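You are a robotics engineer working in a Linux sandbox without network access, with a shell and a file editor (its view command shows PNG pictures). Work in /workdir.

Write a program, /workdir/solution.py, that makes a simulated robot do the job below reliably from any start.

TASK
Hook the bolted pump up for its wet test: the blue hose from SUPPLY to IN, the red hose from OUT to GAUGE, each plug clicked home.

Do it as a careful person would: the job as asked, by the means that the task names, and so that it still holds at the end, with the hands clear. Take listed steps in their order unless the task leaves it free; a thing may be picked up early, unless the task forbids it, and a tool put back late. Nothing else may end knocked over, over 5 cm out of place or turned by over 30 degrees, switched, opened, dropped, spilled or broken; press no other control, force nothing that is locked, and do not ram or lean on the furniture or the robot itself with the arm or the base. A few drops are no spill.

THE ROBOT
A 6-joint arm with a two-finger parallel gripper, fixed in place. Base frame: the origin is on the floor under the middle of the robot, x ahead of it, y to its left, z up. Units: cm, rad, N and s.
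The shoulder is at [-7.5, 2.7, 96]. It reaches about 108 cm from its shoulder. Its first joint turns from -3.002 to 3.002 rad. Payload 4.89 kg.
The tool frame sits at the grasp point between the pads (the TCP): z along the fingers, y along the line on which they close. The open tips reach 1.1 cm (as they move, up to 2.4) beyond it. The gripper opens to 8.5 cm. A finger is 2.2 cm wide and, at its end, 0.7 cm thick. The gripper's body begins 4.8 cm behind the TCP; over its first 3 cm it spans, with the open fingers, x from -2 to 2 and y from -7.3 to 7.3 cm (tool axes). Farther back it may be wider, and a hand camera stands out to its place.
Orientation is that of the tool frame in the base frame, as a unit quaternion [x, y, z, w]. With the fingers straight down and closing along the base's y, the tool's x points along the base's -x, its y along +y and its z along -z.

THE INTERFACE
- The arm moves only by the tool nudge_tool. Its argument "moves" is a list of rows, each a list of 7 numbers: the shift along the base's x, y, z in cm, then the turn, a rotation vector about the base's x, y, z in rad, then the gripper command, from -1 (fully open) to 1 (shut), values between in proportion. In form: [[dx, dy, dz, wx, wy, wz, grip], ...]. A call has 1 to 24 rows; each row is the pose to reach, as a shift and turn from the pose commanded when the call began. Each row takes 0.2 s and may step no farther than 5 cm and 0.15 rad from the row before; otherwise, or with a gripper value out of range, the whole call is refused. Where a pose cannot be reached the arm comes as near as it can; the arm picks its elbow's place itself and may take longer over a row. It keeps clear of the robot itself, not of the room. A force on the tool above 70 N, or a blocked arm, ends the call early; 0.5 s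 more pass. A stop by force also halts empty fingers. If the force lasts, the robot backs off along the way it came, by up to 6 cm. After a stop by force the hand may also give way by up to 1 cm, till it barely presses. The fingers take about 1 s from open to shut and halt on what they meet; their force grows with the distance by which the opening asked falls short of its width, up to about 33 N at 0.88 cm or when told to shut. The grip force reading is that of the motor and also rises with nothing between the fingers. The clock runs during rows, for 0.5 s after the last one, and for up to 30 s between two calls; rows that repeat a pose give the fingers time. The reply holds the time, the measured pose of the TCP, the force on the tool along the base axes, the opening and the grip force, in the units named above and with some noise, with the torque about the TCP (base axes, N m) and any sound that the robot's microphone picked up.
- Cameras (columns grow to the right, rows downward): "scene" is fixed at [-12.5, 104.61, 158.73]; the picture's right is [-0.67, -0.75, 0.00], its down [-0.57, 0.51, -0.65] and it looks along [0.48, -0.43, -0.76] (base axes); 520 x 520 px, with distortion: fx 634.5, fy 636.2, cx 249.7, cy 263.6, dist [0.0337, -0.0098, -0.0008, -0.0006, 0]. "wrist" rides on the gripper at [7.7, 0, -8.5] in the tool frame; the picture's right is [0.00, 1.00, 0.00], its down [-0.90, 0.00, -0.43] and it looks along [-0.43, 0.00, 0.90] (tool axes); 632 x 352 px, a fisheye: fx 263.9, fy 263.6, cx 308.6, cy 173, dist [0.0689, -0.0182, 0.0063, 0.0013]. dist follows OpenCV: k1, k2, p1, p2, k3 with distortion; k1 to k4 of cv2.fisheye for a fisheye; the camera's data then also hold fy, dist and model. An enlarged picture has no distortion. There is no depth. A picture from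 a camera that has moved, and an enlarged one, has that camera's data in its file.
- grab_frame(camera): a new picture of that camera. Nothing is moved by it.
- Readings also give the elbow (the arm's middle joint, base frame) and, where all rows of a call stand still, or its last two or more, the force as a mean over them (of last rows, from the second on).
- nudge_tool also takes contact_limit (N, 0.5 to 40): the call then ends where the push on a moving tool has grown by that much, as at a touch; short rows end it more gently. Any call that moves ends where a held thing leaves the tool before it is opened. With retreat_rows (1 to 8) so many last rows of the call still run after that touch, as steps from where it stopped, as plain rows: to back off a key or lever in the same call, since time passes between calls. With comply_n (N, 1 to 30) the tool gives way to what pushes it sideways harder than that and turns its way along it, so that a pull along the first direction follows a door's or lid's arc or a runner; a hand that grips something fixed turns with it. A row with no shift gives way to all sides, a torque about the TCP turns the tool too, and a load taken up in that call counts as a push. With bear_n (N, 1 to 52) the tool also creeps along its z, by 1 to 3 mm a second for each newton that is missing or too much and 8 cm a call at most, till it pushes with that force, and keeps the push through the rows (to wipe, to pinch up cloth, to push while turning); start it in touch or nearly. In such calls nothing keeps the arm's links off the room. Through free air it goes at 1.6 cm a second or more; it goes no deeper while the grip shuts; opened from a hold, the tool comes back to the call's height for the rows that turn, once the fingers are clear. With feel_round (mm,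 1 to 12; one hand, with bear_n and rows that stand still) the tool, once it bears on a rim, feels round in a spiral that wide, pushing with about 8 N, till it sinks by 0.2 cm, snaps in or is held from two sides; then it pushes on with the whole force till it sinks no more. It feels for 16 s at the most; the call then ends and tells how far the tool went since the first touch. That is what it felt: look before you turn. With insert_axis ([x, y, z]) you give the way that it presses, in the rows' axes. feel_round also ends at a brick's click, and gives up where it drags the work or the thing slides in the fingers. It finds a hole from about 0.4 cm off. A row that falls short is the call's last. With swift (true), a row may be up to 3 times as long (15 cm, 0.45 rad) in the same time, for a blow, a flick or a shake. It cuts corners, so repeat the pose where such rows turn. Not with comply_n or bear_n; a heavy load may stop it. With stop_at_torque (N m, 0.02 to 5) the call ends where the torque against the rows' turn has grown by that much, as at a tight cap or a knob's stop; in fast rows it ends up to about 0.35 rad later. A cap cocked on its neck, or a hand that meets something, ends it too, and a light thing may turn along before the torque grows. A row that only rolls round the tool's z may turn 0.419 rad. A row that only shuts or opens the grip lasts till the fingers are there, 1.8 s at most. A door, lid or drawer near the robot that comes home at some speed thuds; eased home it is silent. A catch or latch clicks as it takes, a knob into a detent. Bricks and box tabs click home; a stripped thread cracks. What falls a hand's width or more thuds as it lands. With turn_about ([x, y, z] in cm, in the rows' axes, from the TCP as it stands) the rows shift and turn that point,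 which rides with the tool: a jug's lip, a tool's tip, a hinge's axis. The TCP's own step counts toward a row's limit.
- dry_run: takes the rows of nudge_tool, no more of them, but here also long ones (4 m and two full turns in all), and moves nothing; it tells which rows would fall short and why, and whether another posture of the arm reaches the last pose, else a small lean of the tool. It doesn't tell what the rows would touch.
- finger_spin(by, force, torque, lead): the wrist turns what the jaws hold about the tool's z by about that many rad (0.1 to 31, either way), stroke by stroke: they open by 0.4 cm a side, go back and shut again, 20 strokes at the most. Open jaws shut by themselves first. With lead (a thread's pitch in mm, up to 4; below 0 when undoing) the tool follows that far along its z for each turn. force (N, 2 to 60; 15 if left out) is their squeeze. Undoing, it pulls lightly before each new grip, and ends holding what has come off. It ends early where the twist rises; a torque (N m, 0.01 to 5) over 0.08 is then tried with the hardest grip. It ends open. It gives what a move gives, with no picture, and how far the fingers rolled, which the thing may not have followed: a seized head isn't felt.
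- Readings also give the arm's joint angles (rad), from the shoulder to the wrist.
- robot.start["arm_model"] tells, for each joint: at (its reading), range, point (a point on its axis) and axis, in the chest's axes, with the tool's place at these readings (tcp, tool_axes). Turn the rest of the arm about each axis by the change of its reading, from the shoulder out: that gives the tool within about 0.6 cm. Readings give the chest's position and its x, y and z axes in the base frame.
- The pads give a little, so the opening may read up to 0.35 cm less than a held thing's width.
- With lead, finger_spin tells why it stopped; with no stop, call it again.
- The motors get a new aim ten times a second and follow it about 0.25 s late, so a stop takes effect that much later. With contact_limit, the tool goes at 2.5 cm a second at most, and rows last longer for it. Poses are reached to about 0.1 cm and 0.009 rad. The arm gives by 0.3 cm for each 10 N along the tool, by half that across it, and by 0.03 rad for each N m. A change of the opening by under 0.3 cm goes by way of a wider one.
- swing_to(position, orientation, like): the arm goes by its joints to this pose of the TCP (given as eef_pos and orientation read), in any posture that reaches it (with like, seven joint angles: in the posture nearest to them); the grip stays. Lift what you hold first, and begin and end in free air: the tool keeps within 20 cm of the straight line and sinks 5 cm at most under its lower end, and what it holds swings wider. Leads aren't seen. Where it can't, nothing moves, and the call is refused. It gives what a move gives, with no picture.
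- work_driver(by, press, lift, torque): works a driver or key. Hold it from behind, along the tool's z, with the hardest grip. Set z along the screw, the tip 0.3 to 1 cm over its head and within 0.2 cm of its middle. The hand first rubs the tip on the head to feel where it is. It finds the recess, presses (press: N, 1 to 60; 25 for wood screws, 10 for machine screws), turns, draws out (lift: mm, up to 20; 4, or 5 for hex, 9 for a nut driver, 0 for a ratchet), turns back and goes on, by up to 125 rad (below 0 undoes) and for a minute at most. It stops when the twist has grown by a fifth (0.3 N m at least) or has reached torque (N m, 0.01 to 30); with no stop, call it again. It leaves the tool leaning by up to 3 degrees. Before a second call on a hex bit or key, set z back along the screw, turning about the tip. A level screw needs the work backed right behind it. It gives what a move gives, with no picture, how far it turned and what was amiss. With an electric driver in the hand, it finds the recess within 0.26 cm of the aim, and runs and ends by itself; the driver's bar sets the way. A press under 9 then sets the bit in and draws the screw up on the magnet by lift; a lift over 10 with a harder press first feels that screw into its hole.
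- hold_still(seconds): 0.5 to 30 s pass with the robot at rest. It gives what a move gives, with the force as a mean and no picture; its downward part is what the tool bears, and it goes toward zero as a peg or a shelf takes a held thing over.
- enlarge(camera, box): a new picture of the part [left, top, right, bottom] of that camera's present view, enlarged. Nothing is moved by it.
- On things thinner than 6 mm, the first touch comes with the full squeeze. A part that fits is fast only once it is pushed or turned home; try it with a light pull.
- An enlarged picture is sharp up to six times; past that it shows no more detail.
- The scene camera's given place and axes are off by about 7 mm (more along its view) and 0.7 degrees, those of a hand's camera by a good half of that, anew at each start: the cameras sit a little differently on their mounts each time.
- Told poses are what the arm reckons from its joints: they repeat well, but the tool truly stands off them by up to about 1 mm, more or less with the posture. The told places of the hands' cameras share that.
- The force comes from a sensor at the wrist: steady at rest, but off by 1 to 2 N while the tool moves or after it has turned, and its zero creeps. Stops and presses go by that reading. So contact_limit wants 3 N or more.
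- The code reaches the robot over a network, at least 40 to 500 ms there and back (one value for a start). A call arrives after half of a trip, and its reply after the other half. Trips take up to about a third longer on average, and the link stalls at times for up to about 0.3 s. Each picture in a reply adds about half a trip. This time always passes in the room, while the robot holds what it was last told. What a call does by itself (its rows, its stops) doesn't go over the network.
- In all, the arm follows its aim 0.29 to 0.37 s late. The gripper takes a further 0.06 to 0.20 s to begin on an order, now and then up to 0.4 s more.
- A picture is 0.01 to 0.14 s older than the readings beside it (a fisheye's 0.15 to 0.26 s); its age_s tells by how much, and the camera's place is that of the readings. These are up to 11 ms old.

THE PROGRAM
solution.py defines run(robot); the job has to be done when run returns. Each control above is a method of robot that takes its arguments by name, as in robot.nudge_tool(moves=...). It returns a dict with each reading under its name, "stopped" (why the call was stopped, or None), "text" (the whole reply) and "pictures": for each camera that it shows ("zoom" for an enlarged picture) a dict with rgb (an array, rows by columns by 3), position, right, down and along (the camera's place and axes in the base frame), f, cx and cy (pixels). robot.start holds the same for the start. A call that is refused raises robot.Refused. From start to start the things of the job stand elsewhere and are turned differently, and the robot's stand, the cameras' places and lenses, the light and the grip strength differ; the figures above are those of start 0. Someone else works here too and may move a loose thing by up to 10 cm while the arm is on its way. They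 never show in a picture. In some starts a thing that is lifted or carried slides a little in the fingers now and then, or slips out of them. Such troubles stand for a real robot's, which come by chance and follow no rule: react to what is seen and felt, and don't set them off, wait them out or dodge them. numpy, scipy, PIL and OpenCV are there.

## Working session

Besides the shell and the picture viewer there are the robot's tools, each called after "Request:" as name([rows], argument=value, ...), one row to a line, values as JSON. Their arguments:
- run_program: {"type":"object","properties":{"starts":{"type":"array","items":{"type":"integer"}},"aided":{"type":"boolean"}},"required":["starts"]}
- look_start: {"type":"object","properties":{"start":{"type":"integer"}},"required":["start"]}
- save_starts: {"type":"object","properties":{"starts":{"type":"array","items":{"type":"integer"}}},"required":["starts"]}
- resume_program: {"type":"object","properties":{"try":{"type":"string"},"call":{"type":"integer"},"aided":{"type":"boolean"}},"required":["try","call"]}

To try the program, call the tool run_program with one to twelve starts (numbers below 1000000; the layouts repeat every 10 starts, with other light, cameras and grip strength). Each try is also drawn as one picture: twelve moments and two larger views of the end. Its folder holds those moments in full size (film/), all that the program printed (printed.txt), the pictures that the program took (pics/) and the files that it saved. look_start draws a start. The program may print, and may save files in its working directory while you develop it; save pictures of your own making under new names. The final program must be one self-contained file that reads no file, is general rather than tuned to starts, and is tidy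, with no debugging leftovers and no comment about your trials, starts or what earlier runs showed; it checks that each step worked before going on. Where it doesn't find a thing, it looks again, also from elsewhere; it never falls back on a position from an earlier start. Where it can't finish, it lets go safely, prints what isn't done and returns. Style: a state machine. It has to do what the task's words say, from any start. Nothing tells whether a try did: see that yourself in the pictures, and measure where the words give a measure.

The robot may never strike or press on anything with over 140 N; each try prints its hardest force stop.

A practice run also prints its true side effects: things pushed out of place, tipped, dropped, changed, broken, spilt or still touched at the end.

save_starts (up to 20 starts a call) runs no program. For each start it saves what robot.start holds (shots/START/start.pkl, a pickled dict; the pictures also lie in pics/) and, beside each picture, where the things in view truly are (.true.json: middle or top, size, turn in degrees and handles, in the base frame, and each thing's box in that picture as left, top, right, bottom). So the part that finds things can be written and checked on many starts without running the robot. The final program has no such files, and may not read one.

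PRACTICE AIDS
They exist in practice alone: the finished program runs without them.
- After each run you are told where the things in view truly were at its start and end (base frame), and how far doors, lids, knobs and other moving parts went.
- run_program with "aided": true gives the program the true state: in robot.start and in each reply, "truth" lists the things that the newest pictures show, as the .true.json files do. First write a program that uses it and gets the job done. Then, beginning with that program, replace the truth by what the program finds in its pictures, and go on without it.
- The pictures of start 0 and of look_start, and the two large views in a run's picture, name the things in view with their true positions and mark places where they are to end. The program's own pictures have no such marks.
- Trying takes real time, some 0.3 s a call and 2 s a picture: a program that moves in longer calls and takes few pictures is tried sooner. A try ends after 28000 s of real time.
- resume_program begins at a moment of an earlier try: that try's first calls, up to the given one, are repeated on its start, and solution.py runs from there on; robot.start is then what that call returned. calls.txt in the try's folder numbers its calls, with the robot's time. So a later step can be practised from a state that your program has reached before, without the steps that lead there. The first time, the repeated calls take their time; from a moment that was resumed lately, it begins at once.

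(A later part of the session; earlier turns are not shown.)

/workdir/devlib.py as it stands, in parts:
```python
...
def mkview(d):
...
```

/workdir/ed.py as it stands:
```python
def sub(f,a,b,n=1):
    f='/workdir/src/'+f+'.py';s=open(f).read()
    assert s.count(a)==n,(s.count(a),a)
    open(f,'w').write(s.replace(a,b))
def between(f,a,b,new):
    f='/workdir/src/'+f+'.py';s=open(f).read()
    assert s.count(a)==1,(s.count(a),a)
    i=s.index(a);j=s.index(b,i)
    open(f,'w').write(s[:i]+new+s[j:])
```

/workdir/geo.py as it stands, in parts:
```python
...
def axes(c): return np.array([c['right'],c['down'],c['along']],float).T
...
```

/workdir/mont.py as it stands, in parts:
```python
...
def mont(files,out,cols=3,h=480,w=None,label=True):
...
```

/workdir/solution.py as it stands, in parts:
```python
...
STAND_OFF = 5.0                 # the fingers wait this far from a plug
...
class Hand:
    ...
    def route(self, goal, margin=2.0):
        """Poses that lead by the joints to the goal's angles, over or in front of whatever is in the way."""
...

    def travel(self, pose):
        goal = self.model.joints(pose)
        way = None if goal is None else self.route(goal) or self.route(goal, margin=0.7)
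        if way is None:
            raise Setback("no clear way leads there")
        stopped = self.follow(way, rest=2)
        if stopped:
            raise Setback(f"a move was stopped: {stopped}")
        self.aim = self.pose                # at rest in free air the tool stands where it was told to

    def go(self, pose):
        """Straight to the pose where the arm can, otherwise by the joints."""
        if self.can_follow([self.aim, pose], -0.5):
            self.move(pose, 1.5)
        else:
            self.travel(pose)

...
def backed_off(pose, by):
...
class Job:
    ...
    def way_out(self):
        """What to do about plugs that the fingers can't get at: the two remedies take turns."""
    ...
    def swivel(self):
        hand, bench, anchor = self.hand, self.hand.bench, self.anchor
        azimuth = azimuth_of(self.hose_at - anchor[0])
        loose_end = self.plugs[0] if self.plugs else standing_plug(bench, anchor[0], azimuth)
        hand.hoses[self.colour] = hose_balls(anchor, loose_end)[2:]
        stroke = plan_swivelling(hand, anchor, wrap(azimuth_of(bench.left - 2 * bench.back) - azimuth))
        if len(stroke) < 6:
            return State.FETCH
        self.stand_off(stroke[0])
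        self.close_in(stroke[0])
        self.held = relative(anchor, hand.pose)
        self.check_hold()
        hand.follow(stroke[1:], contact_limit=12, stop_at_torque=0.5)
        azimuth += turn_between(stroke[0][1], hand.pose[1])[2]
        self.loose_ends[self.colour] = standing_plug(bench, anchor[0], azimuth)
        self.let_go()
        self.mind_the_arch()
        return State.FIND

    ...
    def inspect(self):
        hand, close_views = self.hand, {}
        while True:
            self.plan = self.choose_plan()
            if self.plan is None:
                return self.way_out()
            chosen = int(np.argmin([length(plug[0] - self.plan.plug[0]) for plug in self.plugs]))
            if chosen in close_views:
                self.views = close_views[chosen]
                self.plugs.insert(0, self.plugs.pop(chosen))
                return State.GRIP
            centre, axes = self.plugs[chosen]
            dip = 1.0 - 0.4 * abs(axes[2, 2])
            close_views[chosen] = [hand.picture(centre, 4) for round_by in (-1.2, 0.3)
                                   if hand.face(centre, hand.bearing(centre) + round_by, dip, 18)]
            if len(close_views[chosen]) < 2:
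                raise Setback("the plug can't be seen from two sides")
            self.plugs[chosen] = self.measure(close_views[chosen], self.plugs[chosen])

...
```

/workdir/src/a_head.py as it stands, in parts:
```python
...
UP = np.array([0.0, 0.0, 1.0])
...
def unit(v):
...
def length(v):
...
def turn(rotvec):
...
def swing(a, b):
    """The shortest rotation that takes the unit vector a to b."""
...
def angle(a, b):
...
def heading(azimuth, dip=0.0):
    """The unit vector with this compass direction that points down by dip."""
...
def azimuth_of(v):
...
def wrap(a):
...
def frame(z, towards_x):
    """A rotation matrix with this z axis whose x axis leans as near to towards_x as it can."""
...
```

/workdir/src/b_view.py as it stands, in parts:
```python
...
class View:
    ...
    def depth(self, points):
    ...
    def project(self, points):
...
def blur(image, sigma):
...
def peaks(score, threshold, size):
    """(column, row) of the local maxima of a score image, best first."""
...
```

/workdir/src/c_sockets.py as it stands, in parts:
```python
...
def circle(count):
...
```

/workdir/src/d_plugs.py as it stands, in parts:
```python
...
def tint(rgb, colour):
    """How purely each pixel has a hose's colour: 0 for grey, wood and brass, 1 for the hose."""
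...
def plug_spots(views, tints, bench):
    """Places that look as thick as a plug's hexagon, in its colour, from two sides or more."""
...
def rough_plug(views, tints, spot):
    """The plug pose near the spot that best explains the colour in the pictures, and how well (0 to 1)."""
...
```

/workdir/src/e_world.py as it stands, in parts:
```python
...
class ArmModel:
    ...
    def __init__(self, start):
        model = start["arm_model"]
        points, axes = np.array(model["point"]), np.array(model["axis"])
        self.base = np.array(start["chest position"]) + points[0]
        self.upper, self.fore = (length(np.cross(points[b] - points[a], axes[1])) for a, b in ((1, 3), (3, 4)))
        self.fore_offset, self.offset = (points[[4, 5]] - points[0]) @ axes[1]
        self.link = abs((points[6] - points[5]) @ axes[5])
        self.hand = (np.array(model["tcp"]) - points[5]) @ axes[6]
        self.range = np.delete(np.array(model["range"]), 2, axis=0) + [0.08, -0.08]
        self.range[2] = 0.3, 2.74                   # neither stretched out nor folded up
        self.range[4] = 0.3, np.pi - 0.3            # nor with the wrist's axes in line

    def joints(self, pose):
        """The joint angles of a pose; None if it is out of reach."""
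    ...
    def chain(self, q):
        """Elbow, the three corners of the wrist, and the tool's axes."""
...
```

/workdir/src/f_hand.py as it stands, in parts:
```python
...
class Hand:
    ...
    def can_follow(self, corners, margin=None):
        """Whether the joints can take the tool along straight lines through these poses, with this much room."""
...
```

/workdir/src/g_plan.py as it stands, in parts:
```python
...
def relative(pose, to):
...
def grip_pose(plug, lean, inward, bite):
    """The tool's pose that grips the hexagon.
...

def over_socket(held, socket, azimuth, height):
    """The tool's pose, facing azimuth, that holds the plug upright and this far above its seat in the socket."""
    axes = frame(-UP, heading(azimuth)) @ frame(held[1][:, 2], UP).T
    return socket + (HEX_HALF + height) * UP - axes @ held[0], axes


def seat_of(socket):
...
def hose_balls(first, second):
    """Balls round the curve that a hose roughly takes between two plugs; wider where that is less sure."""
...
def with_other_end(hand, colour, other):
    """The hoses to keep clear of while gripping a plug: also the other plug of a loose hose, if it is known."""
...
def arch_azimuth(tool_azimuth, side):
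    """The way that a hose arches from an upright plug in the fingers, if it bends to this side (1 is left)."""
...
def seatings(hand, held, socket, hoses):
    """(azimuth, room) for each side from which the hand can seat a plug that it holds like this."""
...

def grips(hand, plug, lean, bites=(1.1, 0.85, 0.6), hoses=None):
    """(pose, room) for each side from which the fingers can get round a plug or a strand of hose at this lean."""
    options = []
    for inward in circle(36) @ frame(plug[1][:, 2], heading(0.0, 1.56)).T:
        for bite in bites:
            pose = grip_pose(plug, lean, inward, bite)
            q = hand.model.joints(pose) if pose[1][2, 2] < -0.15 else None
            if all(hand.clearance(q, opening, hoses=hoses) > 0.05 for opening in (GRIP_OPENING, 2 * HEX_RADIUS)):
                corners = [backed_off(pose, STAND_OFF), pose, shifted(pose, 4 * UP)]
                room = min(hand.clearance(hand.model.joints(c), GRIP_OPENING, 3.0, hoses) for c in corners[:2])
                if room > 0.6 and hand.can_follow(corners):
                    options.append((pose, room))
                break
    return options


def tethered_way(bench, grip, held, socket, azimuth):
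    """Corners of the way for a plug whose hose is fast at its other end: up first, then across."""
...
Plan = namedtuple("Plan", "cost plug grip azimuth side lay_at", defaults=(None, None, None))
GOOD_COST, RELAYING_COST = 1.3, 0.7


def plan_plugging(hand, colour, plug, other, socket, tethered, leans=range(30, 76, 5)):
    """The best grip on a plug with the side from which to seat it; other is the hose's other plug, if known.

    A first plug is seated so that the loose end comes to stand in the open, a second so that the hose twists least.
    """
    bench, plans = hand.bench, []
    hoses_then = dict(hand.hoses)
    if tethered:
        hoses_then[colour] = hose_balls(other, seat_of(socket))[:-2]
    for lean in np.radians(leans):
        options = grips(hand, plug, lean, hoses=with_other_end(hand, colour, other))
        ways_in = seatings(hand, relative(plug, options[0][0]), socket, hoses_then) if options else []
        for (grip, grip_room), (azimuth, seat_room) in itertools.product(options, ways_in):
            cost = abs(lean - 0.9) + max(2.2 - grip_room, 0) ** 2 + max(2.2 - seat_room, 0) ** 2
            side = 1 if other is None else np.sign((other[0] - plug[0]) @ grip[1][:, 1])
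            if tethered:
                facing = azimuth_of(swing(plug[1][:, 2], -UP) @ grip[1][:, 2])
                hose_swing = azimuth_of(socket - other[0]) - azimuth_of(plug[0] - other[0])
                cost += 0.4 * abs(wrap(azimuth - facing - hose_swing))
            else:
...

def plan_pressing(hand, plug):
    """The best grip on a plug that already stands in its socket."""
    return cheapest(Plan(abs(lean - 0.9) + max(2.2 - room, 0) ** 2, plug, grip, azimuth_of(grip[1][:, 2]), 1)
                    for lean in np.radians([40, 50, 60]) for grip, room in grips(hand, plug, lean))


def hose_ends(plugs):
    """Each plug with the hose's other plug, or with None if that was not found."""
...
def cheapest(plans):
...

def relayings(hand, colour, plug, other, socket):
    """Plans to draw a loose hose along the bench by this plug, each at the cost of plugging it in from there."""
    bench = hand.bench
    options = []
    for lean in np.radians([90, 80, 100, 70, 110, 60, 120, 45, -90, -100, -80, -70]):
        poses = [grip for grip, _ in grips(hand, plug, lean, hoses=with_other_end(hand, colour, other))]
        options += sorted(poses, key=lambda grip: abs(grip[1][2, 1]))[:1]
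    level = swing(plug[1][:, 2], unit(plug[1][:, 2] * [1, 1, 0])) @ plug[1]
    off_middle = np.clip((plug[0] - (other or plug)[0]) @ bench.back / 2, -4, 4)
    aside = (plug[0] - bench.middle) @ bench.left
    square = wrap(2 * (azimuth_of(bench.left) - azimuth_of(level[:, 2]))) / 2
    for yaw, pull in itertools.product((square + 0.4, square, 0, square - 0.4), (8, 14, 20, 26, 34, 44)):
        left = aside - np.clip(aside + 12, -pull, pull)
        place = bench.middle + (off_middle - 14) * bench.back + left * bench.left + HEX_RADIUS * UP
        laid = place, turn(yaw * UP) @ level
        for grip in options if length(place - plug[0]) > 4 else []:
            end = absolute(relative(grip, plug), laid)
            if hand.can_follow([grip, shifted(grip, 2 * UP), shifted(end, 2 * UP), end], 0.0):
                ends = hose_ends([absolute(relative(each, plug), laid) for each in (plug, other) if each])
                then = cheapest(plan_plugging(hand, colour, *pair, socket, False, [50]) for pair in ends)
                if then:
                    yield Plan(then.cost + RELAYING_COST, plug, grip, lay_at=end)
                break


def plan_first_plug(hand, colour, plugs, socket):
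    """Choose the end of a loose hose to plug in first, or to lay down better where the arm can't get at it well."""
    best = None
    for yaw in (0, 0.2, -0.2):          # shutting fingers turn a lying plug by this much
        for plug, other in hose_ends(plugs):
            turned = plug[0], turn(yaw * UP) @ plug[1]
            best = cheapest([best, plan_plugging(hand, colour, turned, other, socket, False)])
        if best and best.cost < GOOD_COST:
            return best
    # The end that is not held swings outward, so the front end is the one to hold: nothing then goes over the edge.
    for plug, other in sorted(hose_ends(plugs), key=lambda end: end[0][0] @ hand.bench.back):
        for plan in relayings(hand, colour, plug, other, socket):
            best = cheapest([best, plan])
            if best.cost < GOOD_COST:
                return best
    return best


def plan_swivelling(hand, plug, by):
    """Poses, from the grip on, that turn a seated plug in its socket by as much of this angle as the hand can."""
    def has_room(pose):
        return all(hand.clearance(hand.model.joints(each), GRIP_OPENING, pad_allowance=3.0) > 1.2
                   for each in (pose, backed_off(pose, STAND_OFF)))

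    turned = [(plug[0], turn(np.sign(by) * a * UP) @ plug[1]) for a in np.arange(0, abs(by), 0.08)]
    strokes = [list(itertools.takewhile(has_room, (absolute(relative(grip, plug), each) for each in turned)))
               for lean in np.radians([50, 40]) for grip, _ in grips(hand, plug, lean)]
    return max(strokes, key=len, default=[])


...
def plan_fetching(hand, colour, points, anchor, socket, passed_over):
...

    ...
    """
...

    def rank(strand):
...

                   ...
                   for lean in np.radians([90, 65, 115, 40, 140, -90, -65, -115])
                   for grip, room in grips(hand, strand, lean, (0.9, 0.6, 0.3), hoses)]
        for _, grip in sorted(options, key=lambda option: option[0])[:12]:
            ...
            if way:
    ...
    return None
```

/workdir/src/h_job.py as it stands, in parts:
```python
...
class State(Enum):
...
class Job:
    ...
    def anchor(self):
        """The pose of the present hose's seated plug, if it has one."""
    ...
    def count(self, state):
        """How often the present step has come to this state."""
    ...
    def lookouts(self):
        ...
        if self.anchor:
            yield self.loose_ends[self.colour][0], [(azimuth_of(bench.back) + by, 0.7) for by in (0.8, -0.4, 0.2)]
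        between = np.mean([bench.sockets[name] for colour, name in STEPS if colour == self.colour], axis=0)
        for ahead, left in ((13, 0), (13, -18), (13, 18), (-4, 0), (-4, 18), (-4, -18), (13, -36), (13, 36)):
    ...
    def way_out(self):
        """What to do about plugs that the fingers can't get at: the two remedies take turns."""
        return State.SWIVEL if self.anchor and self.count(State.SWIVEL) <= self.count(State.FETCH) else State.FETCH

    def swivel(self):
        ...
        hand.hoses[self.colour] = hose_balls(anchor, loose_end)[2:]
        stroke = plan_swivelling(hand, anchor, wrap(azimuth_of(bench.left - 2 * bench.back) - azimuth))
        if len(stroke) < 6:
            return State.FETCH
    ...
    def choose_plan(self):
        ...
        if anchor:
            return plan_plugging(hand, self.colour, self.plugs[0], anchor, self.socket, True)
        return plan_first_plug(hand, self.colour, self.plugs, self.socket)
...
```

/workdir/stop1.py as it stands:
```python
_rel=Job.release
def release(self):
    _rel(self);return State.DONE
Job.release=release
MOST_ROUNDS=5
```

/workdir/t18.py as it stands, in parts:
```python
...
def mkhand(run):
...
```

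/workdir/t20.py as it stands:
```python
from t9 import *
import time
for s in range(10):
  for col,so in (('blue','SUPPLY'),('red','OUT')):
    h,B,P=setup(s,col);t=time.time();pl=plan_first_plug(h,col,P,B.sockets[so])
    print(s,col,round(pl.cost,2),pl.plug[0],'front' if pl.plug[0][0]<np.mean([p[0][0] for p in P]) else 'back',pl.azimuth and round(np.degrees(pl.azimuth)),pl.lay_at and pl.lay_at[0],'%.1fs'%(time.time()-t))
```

Request:
resume_program(try="034_start11", call=79, aided=true)

```text
start 11: the program ran to its end; ended at 424 s after 114 calls; force stops 0; side effects: none; picture: runs/041_start11/film.png
truly, at the start (base frame, cm): blue test hose middle [34.0, 33.1, 74.5]; blue hose plug middle [27.3, 40.8, 74.8], turned 48.0 degrees; blue hose plug middle [33.8, 45.5, 74.8], turned 50.0 degrees; red test hose middle [22.1, 74.0, 74.5]; red hose plug middle [22.8, 62.5, 74.8], turned 34.0 degrees; red hose plug middle [30.1, 65.7, 74.8], turned 34.0 degrees; piston middle [37.0, 2.4, 74.8], turned -90.0 degrees; piston middle [37.0, -2.3, 74.8], turned -90.0 degrees
truly, at the end (base frame, cm): blue test hose middle [36.5, 41.6, 90.7]; blue hose plug middle [41.0, 37.3, 85.9], turned 138.0 degrees; blue hose plug middle [37.3, 40.0, 76.9], turned 94.0 degrees; red test hose middle [22.1, 74.0, 74.5]; red hose plug middle [22.8, 62.5, 74.8], turned 34.0 degrees; red hose plug middle [30.1, 65.7, 74.8], turned 34.0 degrees; piston middle [37.0, 2.4, 74.8], turned -90.0 degrees; piston middle [37.0, -2.3, 74.8], turned -90.0 degrees; wobble plate middle [28.0, -4.0, 74.6], turned -90.0 degrees
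[169.6] swivel ('blue', 'IN')
[199.6] fetch ('blue', 'IN')
[269.0] swivel ('blue', 'IN')
[269.0] fetch ('blue', 'IN')
[340.8] swivel ('blue', 'IN')
[340.8] fetch ('blue', 'IN')
FETCH: no clear way leads there
[390.2] swivel ('blue', 'IN')
[390.2] fetch ('blue', 'IN')
FETCH: the fingers met something on their way in
blue plug in IN: NOT DONE
red plug in OUT: NOT DONE
red plug in GAUGE: NOT DONE
```

```bash
cd /workdir && cut -c1-170 runs/041_start11/dev.txt
```

```text
[163.0] find ('blue', 'IN')
    find#0 2 [40.91 37.16 86.04][-0.01 -0.02 -1.  ] [44.3  44.13 76.7 ][ 0.06 -0.34 -0.94]
[169.6] inspect ('blue', 'IN')
[169.6] swivel ('blue', 'IN')
    follow None None F [-1.53 -6.5   1.99] w 4.24 
    follow None None F [ 0.1 -0.1  0.5] w 4.24 
    follow None None F [0.31 0.5  0.36] w 1.68 
    follow None None F [ 0.5  6.3 -2.1] w 1.68 h 0.03
    follow None None F [ 1.26  6.54 -2.26] w 4.24 
    follow None None F [ 1.9  5.7 -2.6] w 4.24 
[189.3] find ('blue', 'IN')
    find#1 2 [40.88 37.13 86.11][ 0.02 -0.03 -1.  ]
    find#2 3 [40.89 37.17 86.08][ 0.01 -0.03 -1.  ] [38.68 43.15 76.67][ 0.55 -0.02 -0.84]
[199.6] inspect ('blue', 'IN')
[199.6] fetch ('blue', 'IN')
    hose#3 5 535
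    ends None
    fetch plan (array([35.37, 42.21, 80.25]), array([ 0.77,  0.39, -0.5 ])) [[35.0, 42.0, 91.0], [33.0, 38.0, 91.0], [33.0, 38.0, 82.0], [33.0, 38.0, 80.0]] cpu 0.9
    follow the arm fell short None F [-0.5 -0.1  0. ] w 0.61 
    TEXT time_s: 240.0 | eef_pos: [33.4, 37.79, 81.94] | orientation: [0.636, 0.585, 0.502, -0.04] | force: [-0.5, -0.1, 0.0] | ft_torque: [-0.01, -0.01, -0.06] | gripper
    goal [33.38 37.81 79.75] None now [0.5  0.96 2.65 4.65 1.29 2.31] rows 7
[243.5] find ('blue', 'IN')
    find#4 2
    find#5 3 [40.22 37.3  86.32][-0.03 -0.01 -1.  ]
    hose#5 3 851
    find#6 2
    find#7 3
    hose#7 3 677
[269.0] swivel ('blue', 'IN')
[269.0] fetch ('blue', 'IN')
    hose#8 5 580
    ends None
    fetch plan (array([33.92, 39.64, 82.09]), array([ 0.16,  0.39, -0.91])) [[34.0, 40.0, 93.0], [34.0, 38.0, 93.0], [34.0, 38.0, 84.0], [34.0, 38.0, 82.0]] cpu 0.4
[310.3] find ('blue', 'IN')
    find#9 2
    find#10 3 [40.91 37.2  86.05][-0.02 -0.03 -1.  ]
    hose#10 3 476
    find#11 2
    find#12 3
    hose#12 3 602
[340.8] swivel ('blue', 'IN')
[340.8] fetch ('blue', 'IN')
    hose#13 5 567
    ends None
    fetch plan (array([33.08, 40.27, 82.19]), array([ 0.87,  0.01, -0.5 ])) [[33.0, 40.0, 93.0], [33.0, 39.0, 93.0], [33.0, 39.0, 84.0], [33.0, 39.0, 82.0]] cpu 0.6
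FETCH: no clear way leads there
[360.6] recover ('blue', 'IN')
[374.1] find ('blue', 'IN')
    find#14 2
    find#15 3 [40.87 37.18 86.11][ 0.02 -0.02 -1.  ] [37.02 39.87 77.27][ 0.49 -0.1  -0.86]
[390.2] swivel ('blue', 'IN')
[390.2] fetch ('blue', 'IN')
    hose#16 5 602
    ends None
    fetch plan (array([33.13, 39.79, 83.73]), array([ 0.79,  0.46, -0.4 ])) [[33.0, 40.0, 94.0], [33.0, 38.0, 94.0], [33.0, 38.0, 85.0], [33.0, 38.0, 83.0]] cpu 0.4
    follow the arm fell short None F [0. 0. 0.] w 4.24 
    TEXT time_s: 421.2 | eef_pos: [29.05, 37.47, 85.85] | orientation: [-0.326, 0.771, 0.067, 0.543] | force: [0.0, 0.0, 0.0] | ft_torque: [0.01, 0.0, 0.01] | gripper_wid
    goal [33.13 39.79 83.73] [ 0.83  0.92  2.52  4.58  1.85 -0.16] now [ 0.9   0.87  2.63  4.63  1.91 -0.12] rows 11
FETCH: the fingers met something on their way in
[421.2] recover ('blue', 'IN')
[424.1] find ('blue', 'IN')
blue plug in SUPPLY: clicked home
blue plug in IN: NOT DONE
red plug in OUT: NOT DONE
red plug in GAUGE: NOT DONE
```

```bash
cd /workdir && python - <<'E'
from ed import *
sub('e_world','+ [0.08, -0.08]','+ [0.17, -0.17]')
between('g_plan','def grips(','            q = hand.model.joints(pose) if pose','''def grips(hand, plug, lean, skew=0.0, bites=(1.1, 0.85, 0.6), hoses=None):
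    """(pose, room) for each side from which the fingers can get round a plug or a strand of hose at this lean.

    The pads stand askew to it by skew, and turn it by that much as they shut.
    """
    options = []
    for inward in circle(36) @ frame(plug[1][:, 2], heading(0.0, 1.56)).T:
        for bite in bites:
            pose = grip_pose((plug[0], turn(skew * inward) @ plug[1]), lean, inward, bite)
''')
sub('g_plan','''def over_socket(''','''def pinched(plug, grip):
    """The pose of a plug once the pads have shut on it."""
    axis, across_pads = plug[1][:, 2], grip[1][:, 1]
    return plug[0], swing(axis, unit(axis - across_pads * (axis @ across_pads))) @ plug[1]


def over_socket(''')
sub('g_plan','socket, tethered, leans=range(30, 76, 5)):','socket, tethered, skew=0.0, leans=range(30, 76, 5)):')
between('g_plan','''        options = grips(hand, plug, lean, hoses=with_other_end(hand, colour, other))
        ways_in''','def plan_pressing','''        options = [(pinched(plug, grip), grip, room)
                   for grip, room in grips(hand, plug, lean, skew, hoses=with_other_end(hand, colour, other))]
        ways_in = seatings(hand, relative(*options[0][:2]), socket, hoses_then) if options else []
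        for (gripped, grip, grip_room), (azimuth, seat_room) in itertools.product(options, ways_in):
            cost = abs(lean - 0.9) + max(2.2 - grip_room, 0) ** 2 + max(2.2 - seat_room, 0) ** 2
            side = 1 if other is None else np.sign((other[0] - plug[0]) @ grip[1][:, 1])
            if tethered:
                facing = azimuth_of(swing(gripped[1][:, 2], -UP) @ grip[1][:, 2])
                hose_swing = azimuth_of(socket - other[0]) - azimuth_of(plug[0] - other[0])
                cost += 0.4 * abs(wrap(azimuth - facing - hose_swing))
            else:
                cost += 1.5 * wrap(arch_azimuth(azimuth, side) - azimuth_of(bench.left - bench.back)) ** 2
                cost += 3 * abs(grip[1][2, 1])
                cost += 6 * max(lean - 0.96, 0)     # the hose's weight may tip the plug to a greater lean
            plans.append(Plan(cost, gripped, grip, azimuth, side))
    for plan in sorted(plans, key=lambda plan: plan.cost):
        way = tethered_way(bench, plan.grip, relative(plan.plug, plan.grip), socket, plan.azimuth)
        if not tethered or hand.can_follow(way):
            return plan
    return None


def plan_second_plug(hand, colour, plug, anchor, socket):
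    return good_enough(plan_plugging(hand, colour, plug, anchor, socket, True, skew) for skew in SKEWS)


''')
sub('g_plan','''GOOD_COST, RELAYING_COST = 1.3, 0.7
''','''GOOD_COST, RELAYING_COST = 1.3, 0.7
SKEWS = (0, 0.2, -0.2, 0.4, -0.4)       # a lying plug turns less readily than a hanging one
''')
sub('g_plan','''def relayings(''','''def good_enough(plans):
    """The first good one of these plans, else the cheapest."""
    best = None
    for plan in plans:
        best = cheapest([best, plan])
        if best and best.cost < GOOD_COST:
            break
    return best


def relayings(''')
sub('g_plan','socket, False, [50]) for pair','socket, False, leans=[50]) for pair')
between('g_plan','''    best = None
    for yaw in (0, 0.2, -0.2):''','def plan_swivelling','''    # The end that is not held swings outward, so the front end is the one to hold: nothing then goes over the edge.
    ends = sorted(hose_ends(plugs), key=lambda end: end[0][0] @ hand.bench.back)
    direct = (cheapest(plan_plugging(hand, colour, *end, socket, False, skew) for end in ends) for skew in SKEWS[:3])
    return good_enough(itertools.chain(direct, *(relayings(hand, colour, *end, socket) for end in ends)))


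''')
sub('g_plan','grips(hand, strand, lean, (0.9, 0.6, 0.3), hoses)','grips(hand, strand, lean, bites=(0.9, 0.6, 0.3), hoses=hoses)')
E
cat > t26.py <<'E'
from t18 import *
h,L=mkhand('34.11');b=h.bench;anchor=seat_of(b.sockets['SUPPLY'])
d,ax=eval(sys.argv[1])
for by in (-40,-20,0,20,40,60,80,100,120):
    R=turn(np.radians(by)*UP);plug=(anchor[0]+R@d,frame(R@ax,[1,0,0]));h.hoses['blue']=hose_balls(anchor,plug)[:-2]
    out=[]
    for sk in SKEWS:
        p=plan_plugging(h,'blue',plug,anchor,b.sockets['IN'],True,sk,range(30,76,10))
        out.append('      -     ' if p is None else '%.1f/%4.0f/l%2.0f'%(p.cost,np.degrees(azimuth_of(p.grip[1][:,2])),np.degrees(angle(p.grip[1][:,2],p.plug[1][:,2]))))
    print(by,(R@d).round(1),'\t',' '.join(out))
E
python t26.py "[-2.3,5.85,-9.3],[.55,-.02,-.84]" > v/a.txt & python t20.py; wait; cat v/a.txt
```

```text
0 blue 0.09 [22.99 57.6  74.8 ] front 60 None 2.3s
0 red 1.36 [23.36 77.2  74.8 ] front None [22.99 63.28 76.71] 7.7s
1 blue 0.23 [27.42 40.64 74.8 ] front 60 None 0.9s
1 red 0.4 [30.02 65.88 74.8 ] back 40 None 1.9s
2 blue 0.09 [30.77 47.31 74.8 ] front 60 None 1.5s
2 red 1.2 [28.97 80.99 74.8 ] front None [28.24 61.07 76.71] 1.8s
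3 blue 0.09 [23.1  56.52 74.8 ] front 60 None 1.6s
3 red 1.23 [29.96 69.29 74.8 ] back 40 None 2.5s
4 blue 0.09 [26.9 43.4 74.8] front 60 None 1.3s
4 red 1.1 [31.52 66.4  74.8 ] back 40 None 1.3s
5 blue 0.09 [28.5  60.42 74.8 ] front 60 None 3.5s
5 red 1.2 [26.28 77.7  74.8 ] front None [27.99 63.78 76.71] 2.3s
6 blue 0.09 [31.52 57.7  74.8 ] front 60 None 1.8s
6 red 1.06 [36.52 79.28 74.8 ] front None [33.24 59.37 76.71] 2.1s
7 blue 0.09 [36.33 37.2  74.8 ] front 60 None 1.2s
7 red 1.07 [34.12 78.88 74.8 ] front None [33.24 58.97 76.71] 2.3s
8 blue 0.09 [41.42 38.6  74.8 ] front 60 None 1.1s
8 red 1.2 [41.   71.58 74.8 ] front None [38.45 57.66 76.71] 3.4s
9 blue 0.09 [26.9 46.2 74.8] front 60 None 2.2s
9 red 1.07 [27.58 73.   74.8 ] front None [27.99 65.08 76.71] 3.8s
-40 [ 2.   6.  -9.3] 	       -      3.6/-131/l50       -      2.4/-135/l50       -     
-20 [-0.2  6.3 -9.3] 	       -            -            -            -            -     
0 [-2.3  5.8 -9.3] 	       -            -            -            -            -     
20 [-4.2  4.7 -9.3] 	       -            -            -            -      3.1/ -80/l50
40 [-5.5  3.  -9.3] 	       -            -            -            -      3.6/ -83/l60
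60 [-6.2  0.9 -9.3] 	 0.8/  -7/l50 1.3/  -8/l50 1.7/ -14/l50 3.0/  -6/l40 2.9/  -6/l40
80 [-6.2 -1.2 -9.3] 	 0.8/  -1/l50 0.8/  -2/l50 0.6/  -1/l50 0.9/  -6/l50 1.1/  -3/l50
100 [-5.4 -3.3 -9.3] 	 0.8/  19/l50 0.8/  18/l50 0.6/  19/l50 0.9/  14/l50 1.1/  -2/l60
120 [-3.9 -4.9 -9.3] 	 0.8/  23/l50 1.1/  21/l50 0.7/  22/l50 1.1/  13/l60 1.1/  18/l60
```

```bash
cd /workdir && cat show.py | head -40; python show.py 41.11:5 41.11:7
```

```text
from devlib import *
import sys
def logof(r):
    r,_,s=str(r).partition('.')
    return pickle.load(open(glob.glob(f'/workdir/runs/{int(r):03d}_start{s or "*"}/log.pkl')[0],'rb'))
if __name__=='__main__':
    ims=[]
    for a in sys.argv[1:]:
        r,ks=a.split(':');S,e,L=logof(r)
        for k in ks.split(','):
            E=L[int(k)]
            for d in E[1]:
                v=mkview(d);im=bgr(v)
                if E[0]=='fit': draw_plug(v,E[3],im,(255,0,255));draw_plug(v,E[4],im)
                else:
                    for p in E[3]: draw_plug(v,p,im)
                cv2.putText(im,f'{r}:{k}',(5,20),0,.7,(255,255,255),2);ims.append(im)
    mont(ims,'v/m.png',min(len(ims),3 if len(ims) in(3,5,6,9) else 4),480,480)
```

View /workdir/v/m.png

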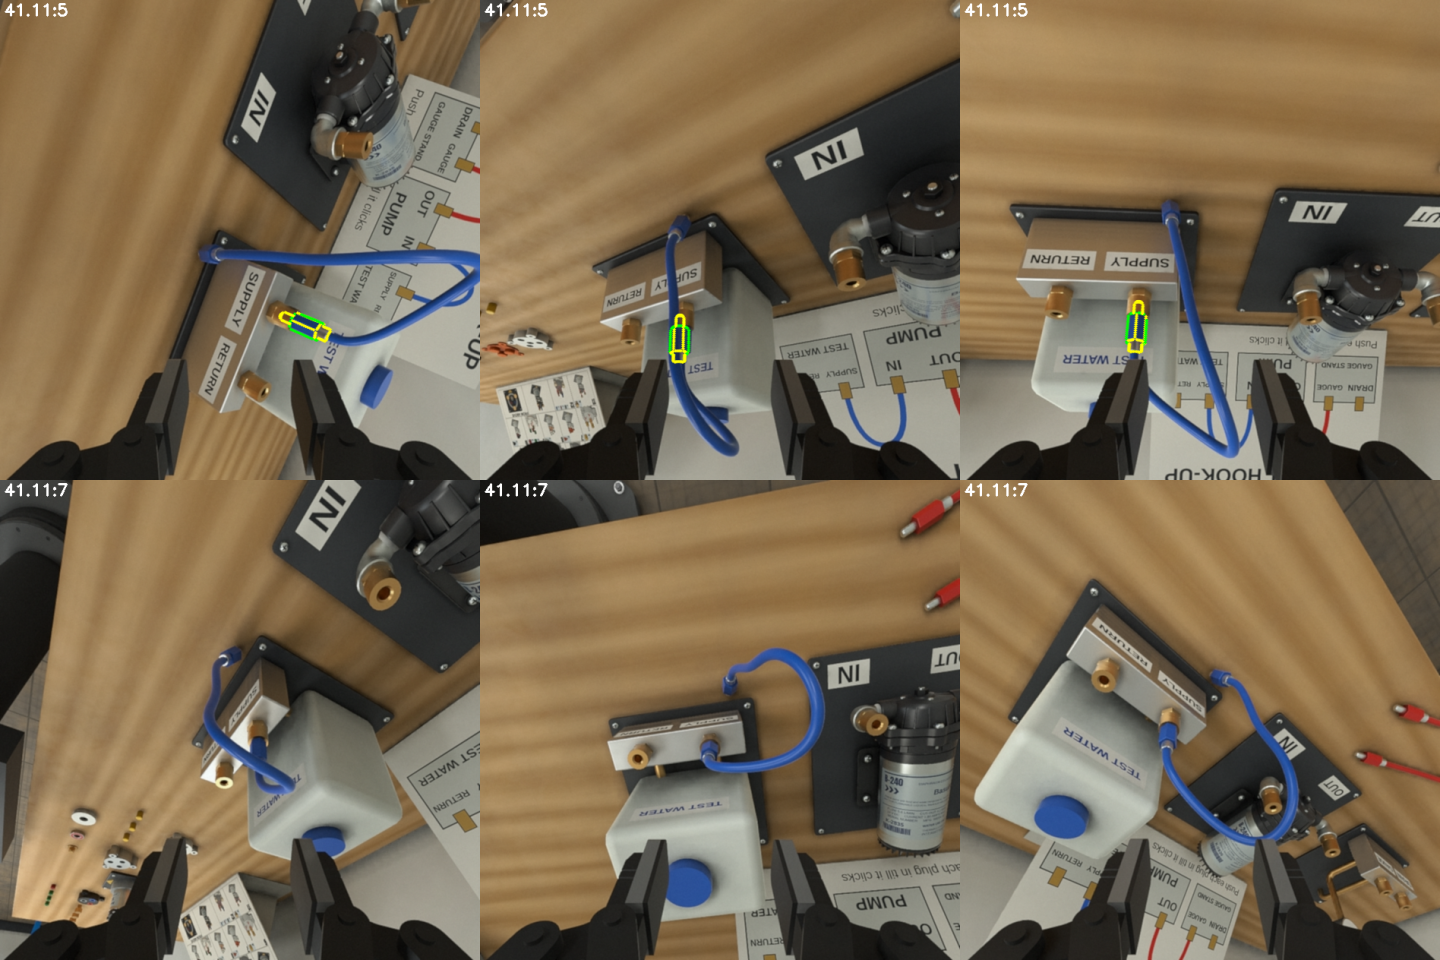

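```bash
cd /workdir && cat > t27.py <<'E'
from t18 import *
for a in sys.argv[1:]:
  r,ks=a.split(':');h,L=mkhand(r)
  for k in ks.split(','):
    E=L[int(k)];V=[mkview(d) for d in E[1]];col=E[2]
    T=[tint(blur(v.rgb,.8),col) for v in V]
    print(k,[(round(float(np.degrees(azimuth_of(v.axes[:,2])))),round(float(np.degrees(np.arcsin(-v.axes[2,2])))),v.position.round().tolist()) for v in V])
    for s in plug_spots(V,T,h.bench):
        p,o=rough_plug(V,T,s);print('  ',s,p and (p[0],p[1][:,2]),round(o,2))
E
python t27.py 41.11:1,2,5,7,10,12,15
```

```text
1 [(55, 43, [24.0, 25.0, 105.0]), (-14, 26, [9.0, 47.0, 99.0])]
   [40.88 37.11 85.63] (array([40.88, 37.13, 86.11]), array([ 0.02, -0.03, -1.  ])) 0.82
   [48.12 41.93 75.99] (array([48.11, 42.04, 77.26]), array([0.35, 0.07, 0.94])) 0.54
2 [(55, 43, [24.0, 25.0, 105.0]), (-14, 26, [9.0, 47.0, 99.0]), (19, 26, [10.0, 32.0, 99.0])]
   [40.94 37.15 85.56] (array([40.89, 37.17, 86.08]), array([ 0.01, -0.03, -1.  ])) 0.83
   [39.44 43.12 75.62] (array([38.68, 43.15, 76.67]), array([ 0.55, -0.02, -0.84])) 0.68
   [60.62 41.02 76.83] (array([61.02, 41.04, 77.49]), array([0.11, 0.05, 0.99])) 0.41
   [48.12 41.93 75.99] (array([48.11, 42.04, 77.26]), array([0.35, 0.07, 0.94])) 0.54
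5 [(-8, 35, [12.0, 39.0, 99.0]), (-31, 26, [16.0, 57.0, 99.0]), (3, 26, [12.0, 42.0, 99.0])]
   [39.97 37.35 85.76] (array([40.22, 37.3 , 86.32]), array([-0.03, -0.01, -1.  ])) 0.73
7 [(-60, 38, [27.0, 58.0, 111.0]), (-9, 66, [32.0, 40.0, 118.0]), (43, 46, [25.0, 27.0, 114.0])]
   [36.34 39.95 75.31] (array([35.61, 40.08, 76.95]), array([ 0.38, -0.12, -0.92])) 0.54
   [40.88 37.11 85.12] (array([40.9 , 37.13, 86.25]), array([ 0.05, -0.05, -1.  ])) 0.44
   [37.11 49.48 77.52] (array([37.25, 49.65, 77.04]), array([0.49, 0.21, 0.85])) 0.29
   [45.41 39.43 78.49] (array([46.41, 40.58, 75.86]), array([0.06, 0.93, 0.36])) 0.4
10 [(52, 27, [20.0, 24.0, 99.0]), (-23, 26, [14.0, 53.0, 99.0]), (11, 26, [13.0, 38.0, 99.0])]
   [40.86 37.18 85.7 ] (array([40.91, 37.2 , 86.05]), array([-0.02, -0.03, -1.  ])) 0.82
   [54.93 45.72 78.23] (array([54.23, 45.35, 77.89]), array([-0.57, -0.44, -0.7 ])) 0.45
   [53.9  45.08 76.99] (array([53.97, 45.27, 77.8 ]), array([0.12, 0.22, 0.97])) 0.41
   [56.95 48.45 84.35] (array([57.15, 48.24, 83.56]), array([ 0.4 , -0.21, -0.89])) 0.52
   [57.2  47.97 82.76] (array([56.86, 47.63, 82.1 ]), array([ 0.2 , -0.23, -0.95])) 0.54
   [55.57 48.62 86.4 ] (array([54.75, 48.77, 87.72]), array([-0.48,  0.13,  0.87])) 0.54
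   [54.2  48.74 88.05] (array([53.18, 48.77, 89.29]), array([-0.59,  0.08,  0.8 ])) 0.53
12 [(-52, 37, [24.0, 56.0, 110.0]), (0, 66, [32.0, 39.0, 117.0]), (52, 46, [27.0, 25.0, 113.0])]
   [37.63 39.85 75.99] (array([36.94, 39.85, 77.28]), array([ 0.47, -0.09, -0.88])) 0.57
   [40.88 37.11 85.19] (array([40.91, 37.13, 86.17]), array([ 0.05, -0.06, -1.  ])) 0.46
   [37.34 50.01 75.61] (array([37.18, 49.63, 76.9 ]), array([-0.45, -0.05, -0.89])) 0.27
   [36.9  49.47 77.23] (array([37.02, 49.61, 77.01]), array([0.38, 0.15, 0.91])) 0.28
   [40.33 36.43 86.91] (array([40.42, 36.88, 87.4 ]), array([-0.22, -0.46, -0.86])) 0.37
15 [(55, 35, [25.0, 24.0, 102.0]), (-14, 26, [13.0, 50.0, 99.0]), (20, 26, [14.0, 34.0, 99.0])]
   [40.94 37.2  85.44] (array([40.87, 37.18, 86.11]), array([ 0.02, -0.02, -1.  ])) 0.87
   [56.26 49.84 75.21] (array([56.34, 50.11, 75.93]), array([0.03, 0.27, 0.96])) 0.48
   [60.79 34.3  87.24] (array([59.33, 35.1 , 88.38]), array([-0.43,  0.45,  0.78])) 0.37
   [56.49 50.66 77.54] (array([56.35, 50.37, 76.76]), array([ 0.12, -0.24, -0.96])) 0.55
   [56.36 51.21 79.01] (array([55.8 , 51.39, 80.32]), array([-0.25,  0.22,  0.94])) 0.55
   [55.56 51.35 80.64] (array([55.69, 51.45, 80.64]), array([-0.33,  0.18,  0.93])) 0.47
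   [37.61 39.67 76.03] (array([37.02, 39.87, 77.27]), array([ 0.49, -0.1 , -0.86])) 0.76
   [50.77 51.22 87.56] (array([51.02, 51.11, 86.93]), array([ 0.63,  0.11, -0.77])) 0.5
```

```bash
cd /workdir && cat > t28.py <<'E'
from t18 import *
h,L=mkhand('41.11');ims=[]
for k,P in ((5,[35.7,40.05,76.9]),(10,[36.94,39.85,77.28]),(12,[36.94,39.85,77.28])):
    E=L[k];V=[mkview(d) for d in E[1]];P=np.array(P)
    for v in V:
        t=tint(blur(v.rgb,.8),'blue');d=cv2.distanceTransform((t > 0.5).astype(np.uint8), cv2.DIST_L2, 5);u=v.project(P).round().astype(int);s=v.f/v.depth(P)
        pk=peaks(blur(d,1.5),3.0,9);r=int(3*s)
        print(k,round(s,1),(d[u[1]-12:u[1]+12,u[0]-12:u[0]+12].max()/s).round(2),len(pk),[i for i,p in enumerate(pk) if length(p-u)<1.5*s])
        c=np.hstack([bgr(v)[u[1]-r:u[1]+r,u[0]-r:u[0]+r],cv2.cvtColor((t[u[1]-r:u[1]+r,u[0]-r:u[0]+r]*255).astype(np.uint8),8)]);ims.append(c)
mont(ims,'v/m.png',3,200,400)
E
python t28.py
```

```text
5 14.0 0.51 26 [20]
5 13.5 0.53 15 [6]
5 14.3 0.49 27 [18]
10 14.6 0.82 30 [2]
10 13.3 0.5 9 [5]
10 14.1 0.54 30 [6]
12 12.2 0.59 12 [5]
12 11.4 0.63 17 [15]
12 11.6 0.76 20 [2, 19]
```

View /workdir/v/m.png

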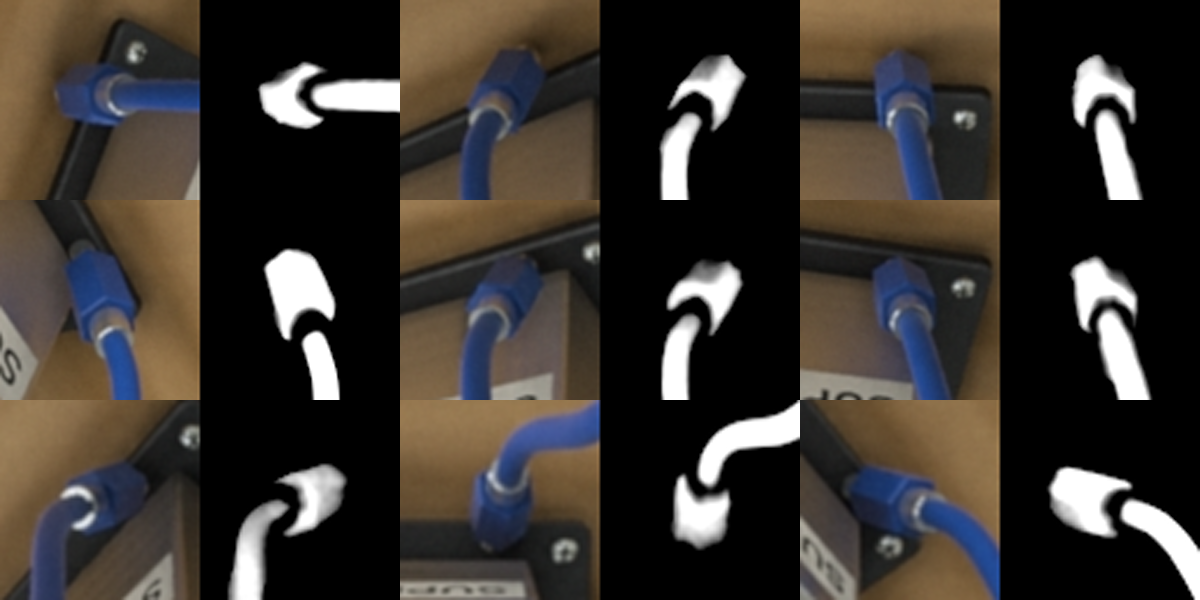

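```bash
cd /workdir && python - <<'E'
from ed import *
sub('h_job','''            yield self.loose_ends[self.colour][0], [(azimuth_of(bench.back) + by, 0.7) for by in (0.8, -0.4, 0.2)]
''','''            sides = ((0.8, 0.7), (-0.4, 0.7), (-1.3, 0.55), (1.4, 0.55), (0.2, 0.7), (-0.8, 0.3))
            yield self.loose_ends[self.colour][0], [(azimuth_of(bench.back) + by, dip) for by, dip in sides]
''')
sub('h_job','''        """What to do about plugs that the fingers can't get at: the two remedies take turns."""
        return State.SWIVEL if self.anchor and self.count(State.SWIVEL) <= self.count(State.FETCH) else State.FETCH
''','''        """What to do about plugs that the fingers can't get at: two swivels, then a fetch, and so on."""
        swivels_left = 2 * (self.count(State.FETCH) + 1) - self.count(State.SWIVEL)
        return State.SWIVEL if self.anchor and swivels_left > 0 else State.FETCH
''')
sub('h_job','''        stroke = plan_swivelling(hand, anchor, wrap(azimuth_of(bench.left - 2 * bench.back) - azimuth))
''','''        in_front = azimuth_of(-bench.back) + (0.1, -0.8, 0.6)[self.count(State.FETCH) % 3]
        stroke = plan_swivelling(hand, anchor, wrap(in_front - azimuth))
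''')
sub('h_job','return plan_plugging(hand, self.colour, self.plugs[0], anchor, self.socket, True)','return plan_second_plug(hand, self.colour, self.plugs[0], anchor, self.socket)')
E
python mkres.py 34.11 SUPPLY stop1.py
```

```text
(no output)
```

Request:
resume_program(try="034_start11", call=79, aided=true)

```text
start 11: the program ran to its end; ended at 280 s after 45 calls; force stops 0; side effects: none; picture: runs/042_start11/film.png
truly, at the start (base frame, cm): blue test hose middle [34.0, 33.1, 74.5]; blue hose plug middle [27.3, 40.8, 74.8], turned 48.0 degrees; blue hose plug middle [33.8, 45.5, 74.8], turned 50.0 degrees; red test hose middle [22.1, 74.0, 74.5]; red hose plug middle [22.8, 62.5, 74.8], turned 34.0 degrees; red hose plug middle [30.1, 65.7, 74.8], turned 34.0 degrees; piston middle [37.0, 2.4, 74.8], turned -90.0 degrees; piston middle [37.0, -2.3, 74.8], turned -90.0 degrees
truly, at the end (base frame, cm): blue test hose middle [42.4, 44.4, 95.8]; blue hose plug middle [41.0, 37.3, 85.9], turned 60.0 degrees; blue hose plug middle [41.0, 54.1, 85.9], turned -36.0 degrees; red test hose middle [22.1, 74.0, 74.5]; red hose plug middle [22.8, 62.5, 74.8], turned 34.0 degrees; red hose plug middle [30.1, 65.7, 74.8], turned 34.0 degrees; hook-up chart middle [74.7, 57.4, 87.3], turned -92.0 degrees
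GRIP: no clear way leads there
red plug in OUT: NOT DONE
red plug in GAUGE: NOT DONE
```

```bash
cd /workdir && cut -c1-170 runs/042_start11/dev.txt
```

```text
[163.0] find ('blue', 'IN')
    find#0 2 [40.9  37.17 86.05][-0.   -0.02 -1.  ] [44.24 44.12 76.73][ 0.04 -0.35 -0.94]
[169.5] inspect ('blue', 'IN')
    fit#1 [44.28 44.29 76.64] [ 0.04 -0.35 -0.93] d [ 0.05  0.17 -0.09] shares [1.   0.78]
    plan cost 2.63 lean 50 tool [-0.77 -0.38 -0.52] az -5 1.0 None cpu 10.4
[181.5] grip ('blue', 'IN')
GRIP: no clear way leads there
[181.5] recover ('blue', 'IN')
[191.2] find ('blue', 'IN')
    find#2 2 [40.89 37.25 86.14][-0.01  0.01 -1.  ]
    find#3 3 [40.85 37.25 86.12][-0.02  0.01 -1.  ]
    find#4 4 [44.41 44.19 76.69][ 0.05 -0.34 -0.94] [40.88 37.25 86.13][-0.01  0.01 -1.  ]
[214.3] inspect ('blue', 'IN')
    fit#5 [44.25 44.29 76.65] [ 0.05 -0.35 -0.94] d [-0.16  0.11 -0.05] shares [1.  0.8]
    plan cost 2.58 lean 45 tool [ 0.79 -0.29 -0.55] az -10 -1.0 None cpu 12.6
[233.9] grip ('blue', 'IN')
    fit#6 [44.26 44.27 76.64] [ 0.06 -0.36 -0.93] d [ 0.01 -0.02 -0.01] shares [1.   0.78 0.89]
    held [ 0.28 -0.    2.12] [ 0.71 -0.02  0.7 ] w 1.81
[249.7] carry ('blue', 'IN')
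[255.9] align ('blue', 'IN')
    held#7 [-0.01  0.02  2.45] lean 46.0 share 1.00 w 1.6
    held#8 [-0.   -0.02  2.46] lean 45.8 share 1.00 w 1.6
[262.2] enter ('blue', 'IN')
    follow None None F [-0.3 -0.9  3.9] w 1.6 h 0.68
[268.9] push ('blue', 'IN')
    follow None snap F [ 0.28 -1.57 11.78] w 1.6 h -0.02
[271.5] tug ('blue', 'IN')
    follow None None F [ 1.2  -0.17  0.68] w 1.6 h -0.03
    follow None None F [-0.13  0.43 -8.19] w 1.6 h -0.01
    follow None None F [-0.5 -1.2 -1.7] w 1.6 h -0.01
[276.0] release ('blue', 'IN')
blue plug in SUPPLY: clicked home
blue plug in IN: clicked home
red plug in OUT: NOT DONE
red plug in GAUGE: NOT DONE
```

```bash
cd /workdir && python - <<'E'
from ed import *
sub('f_hand','''    def travel(self, pose):
        goal = self.model.joints(pose)
        way = None if goal is None else self.route(goal) or self.route(goal, margin=0.7)
''','''    def way_to(self, pose):
        goal = self.model.joints(pose)
        return None if goal is None else self.route(goal) or self.route(goal, margin=0.7)

    def travel(self, pose):
        way = self.way_to(pose)
''')
sub('f_hand','[self.aim, pose], -0.5)','[self.aim, pose], -0.25)')
sub('h_job','''                return State.GRIP
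''','''                return State.GRIP if hand.way_to(backed_off(self.plan.grip, STAND_OFF)) else self.way_out()
''')
sub('h_job','contact_limit=12, stop','contact_limit=15, stop')
E
sed -i 's/^SEED=.*/SEED=1/' inj.py; cat src/*.py dev.py inj.py > solution.py
```

```text
(no output)
```

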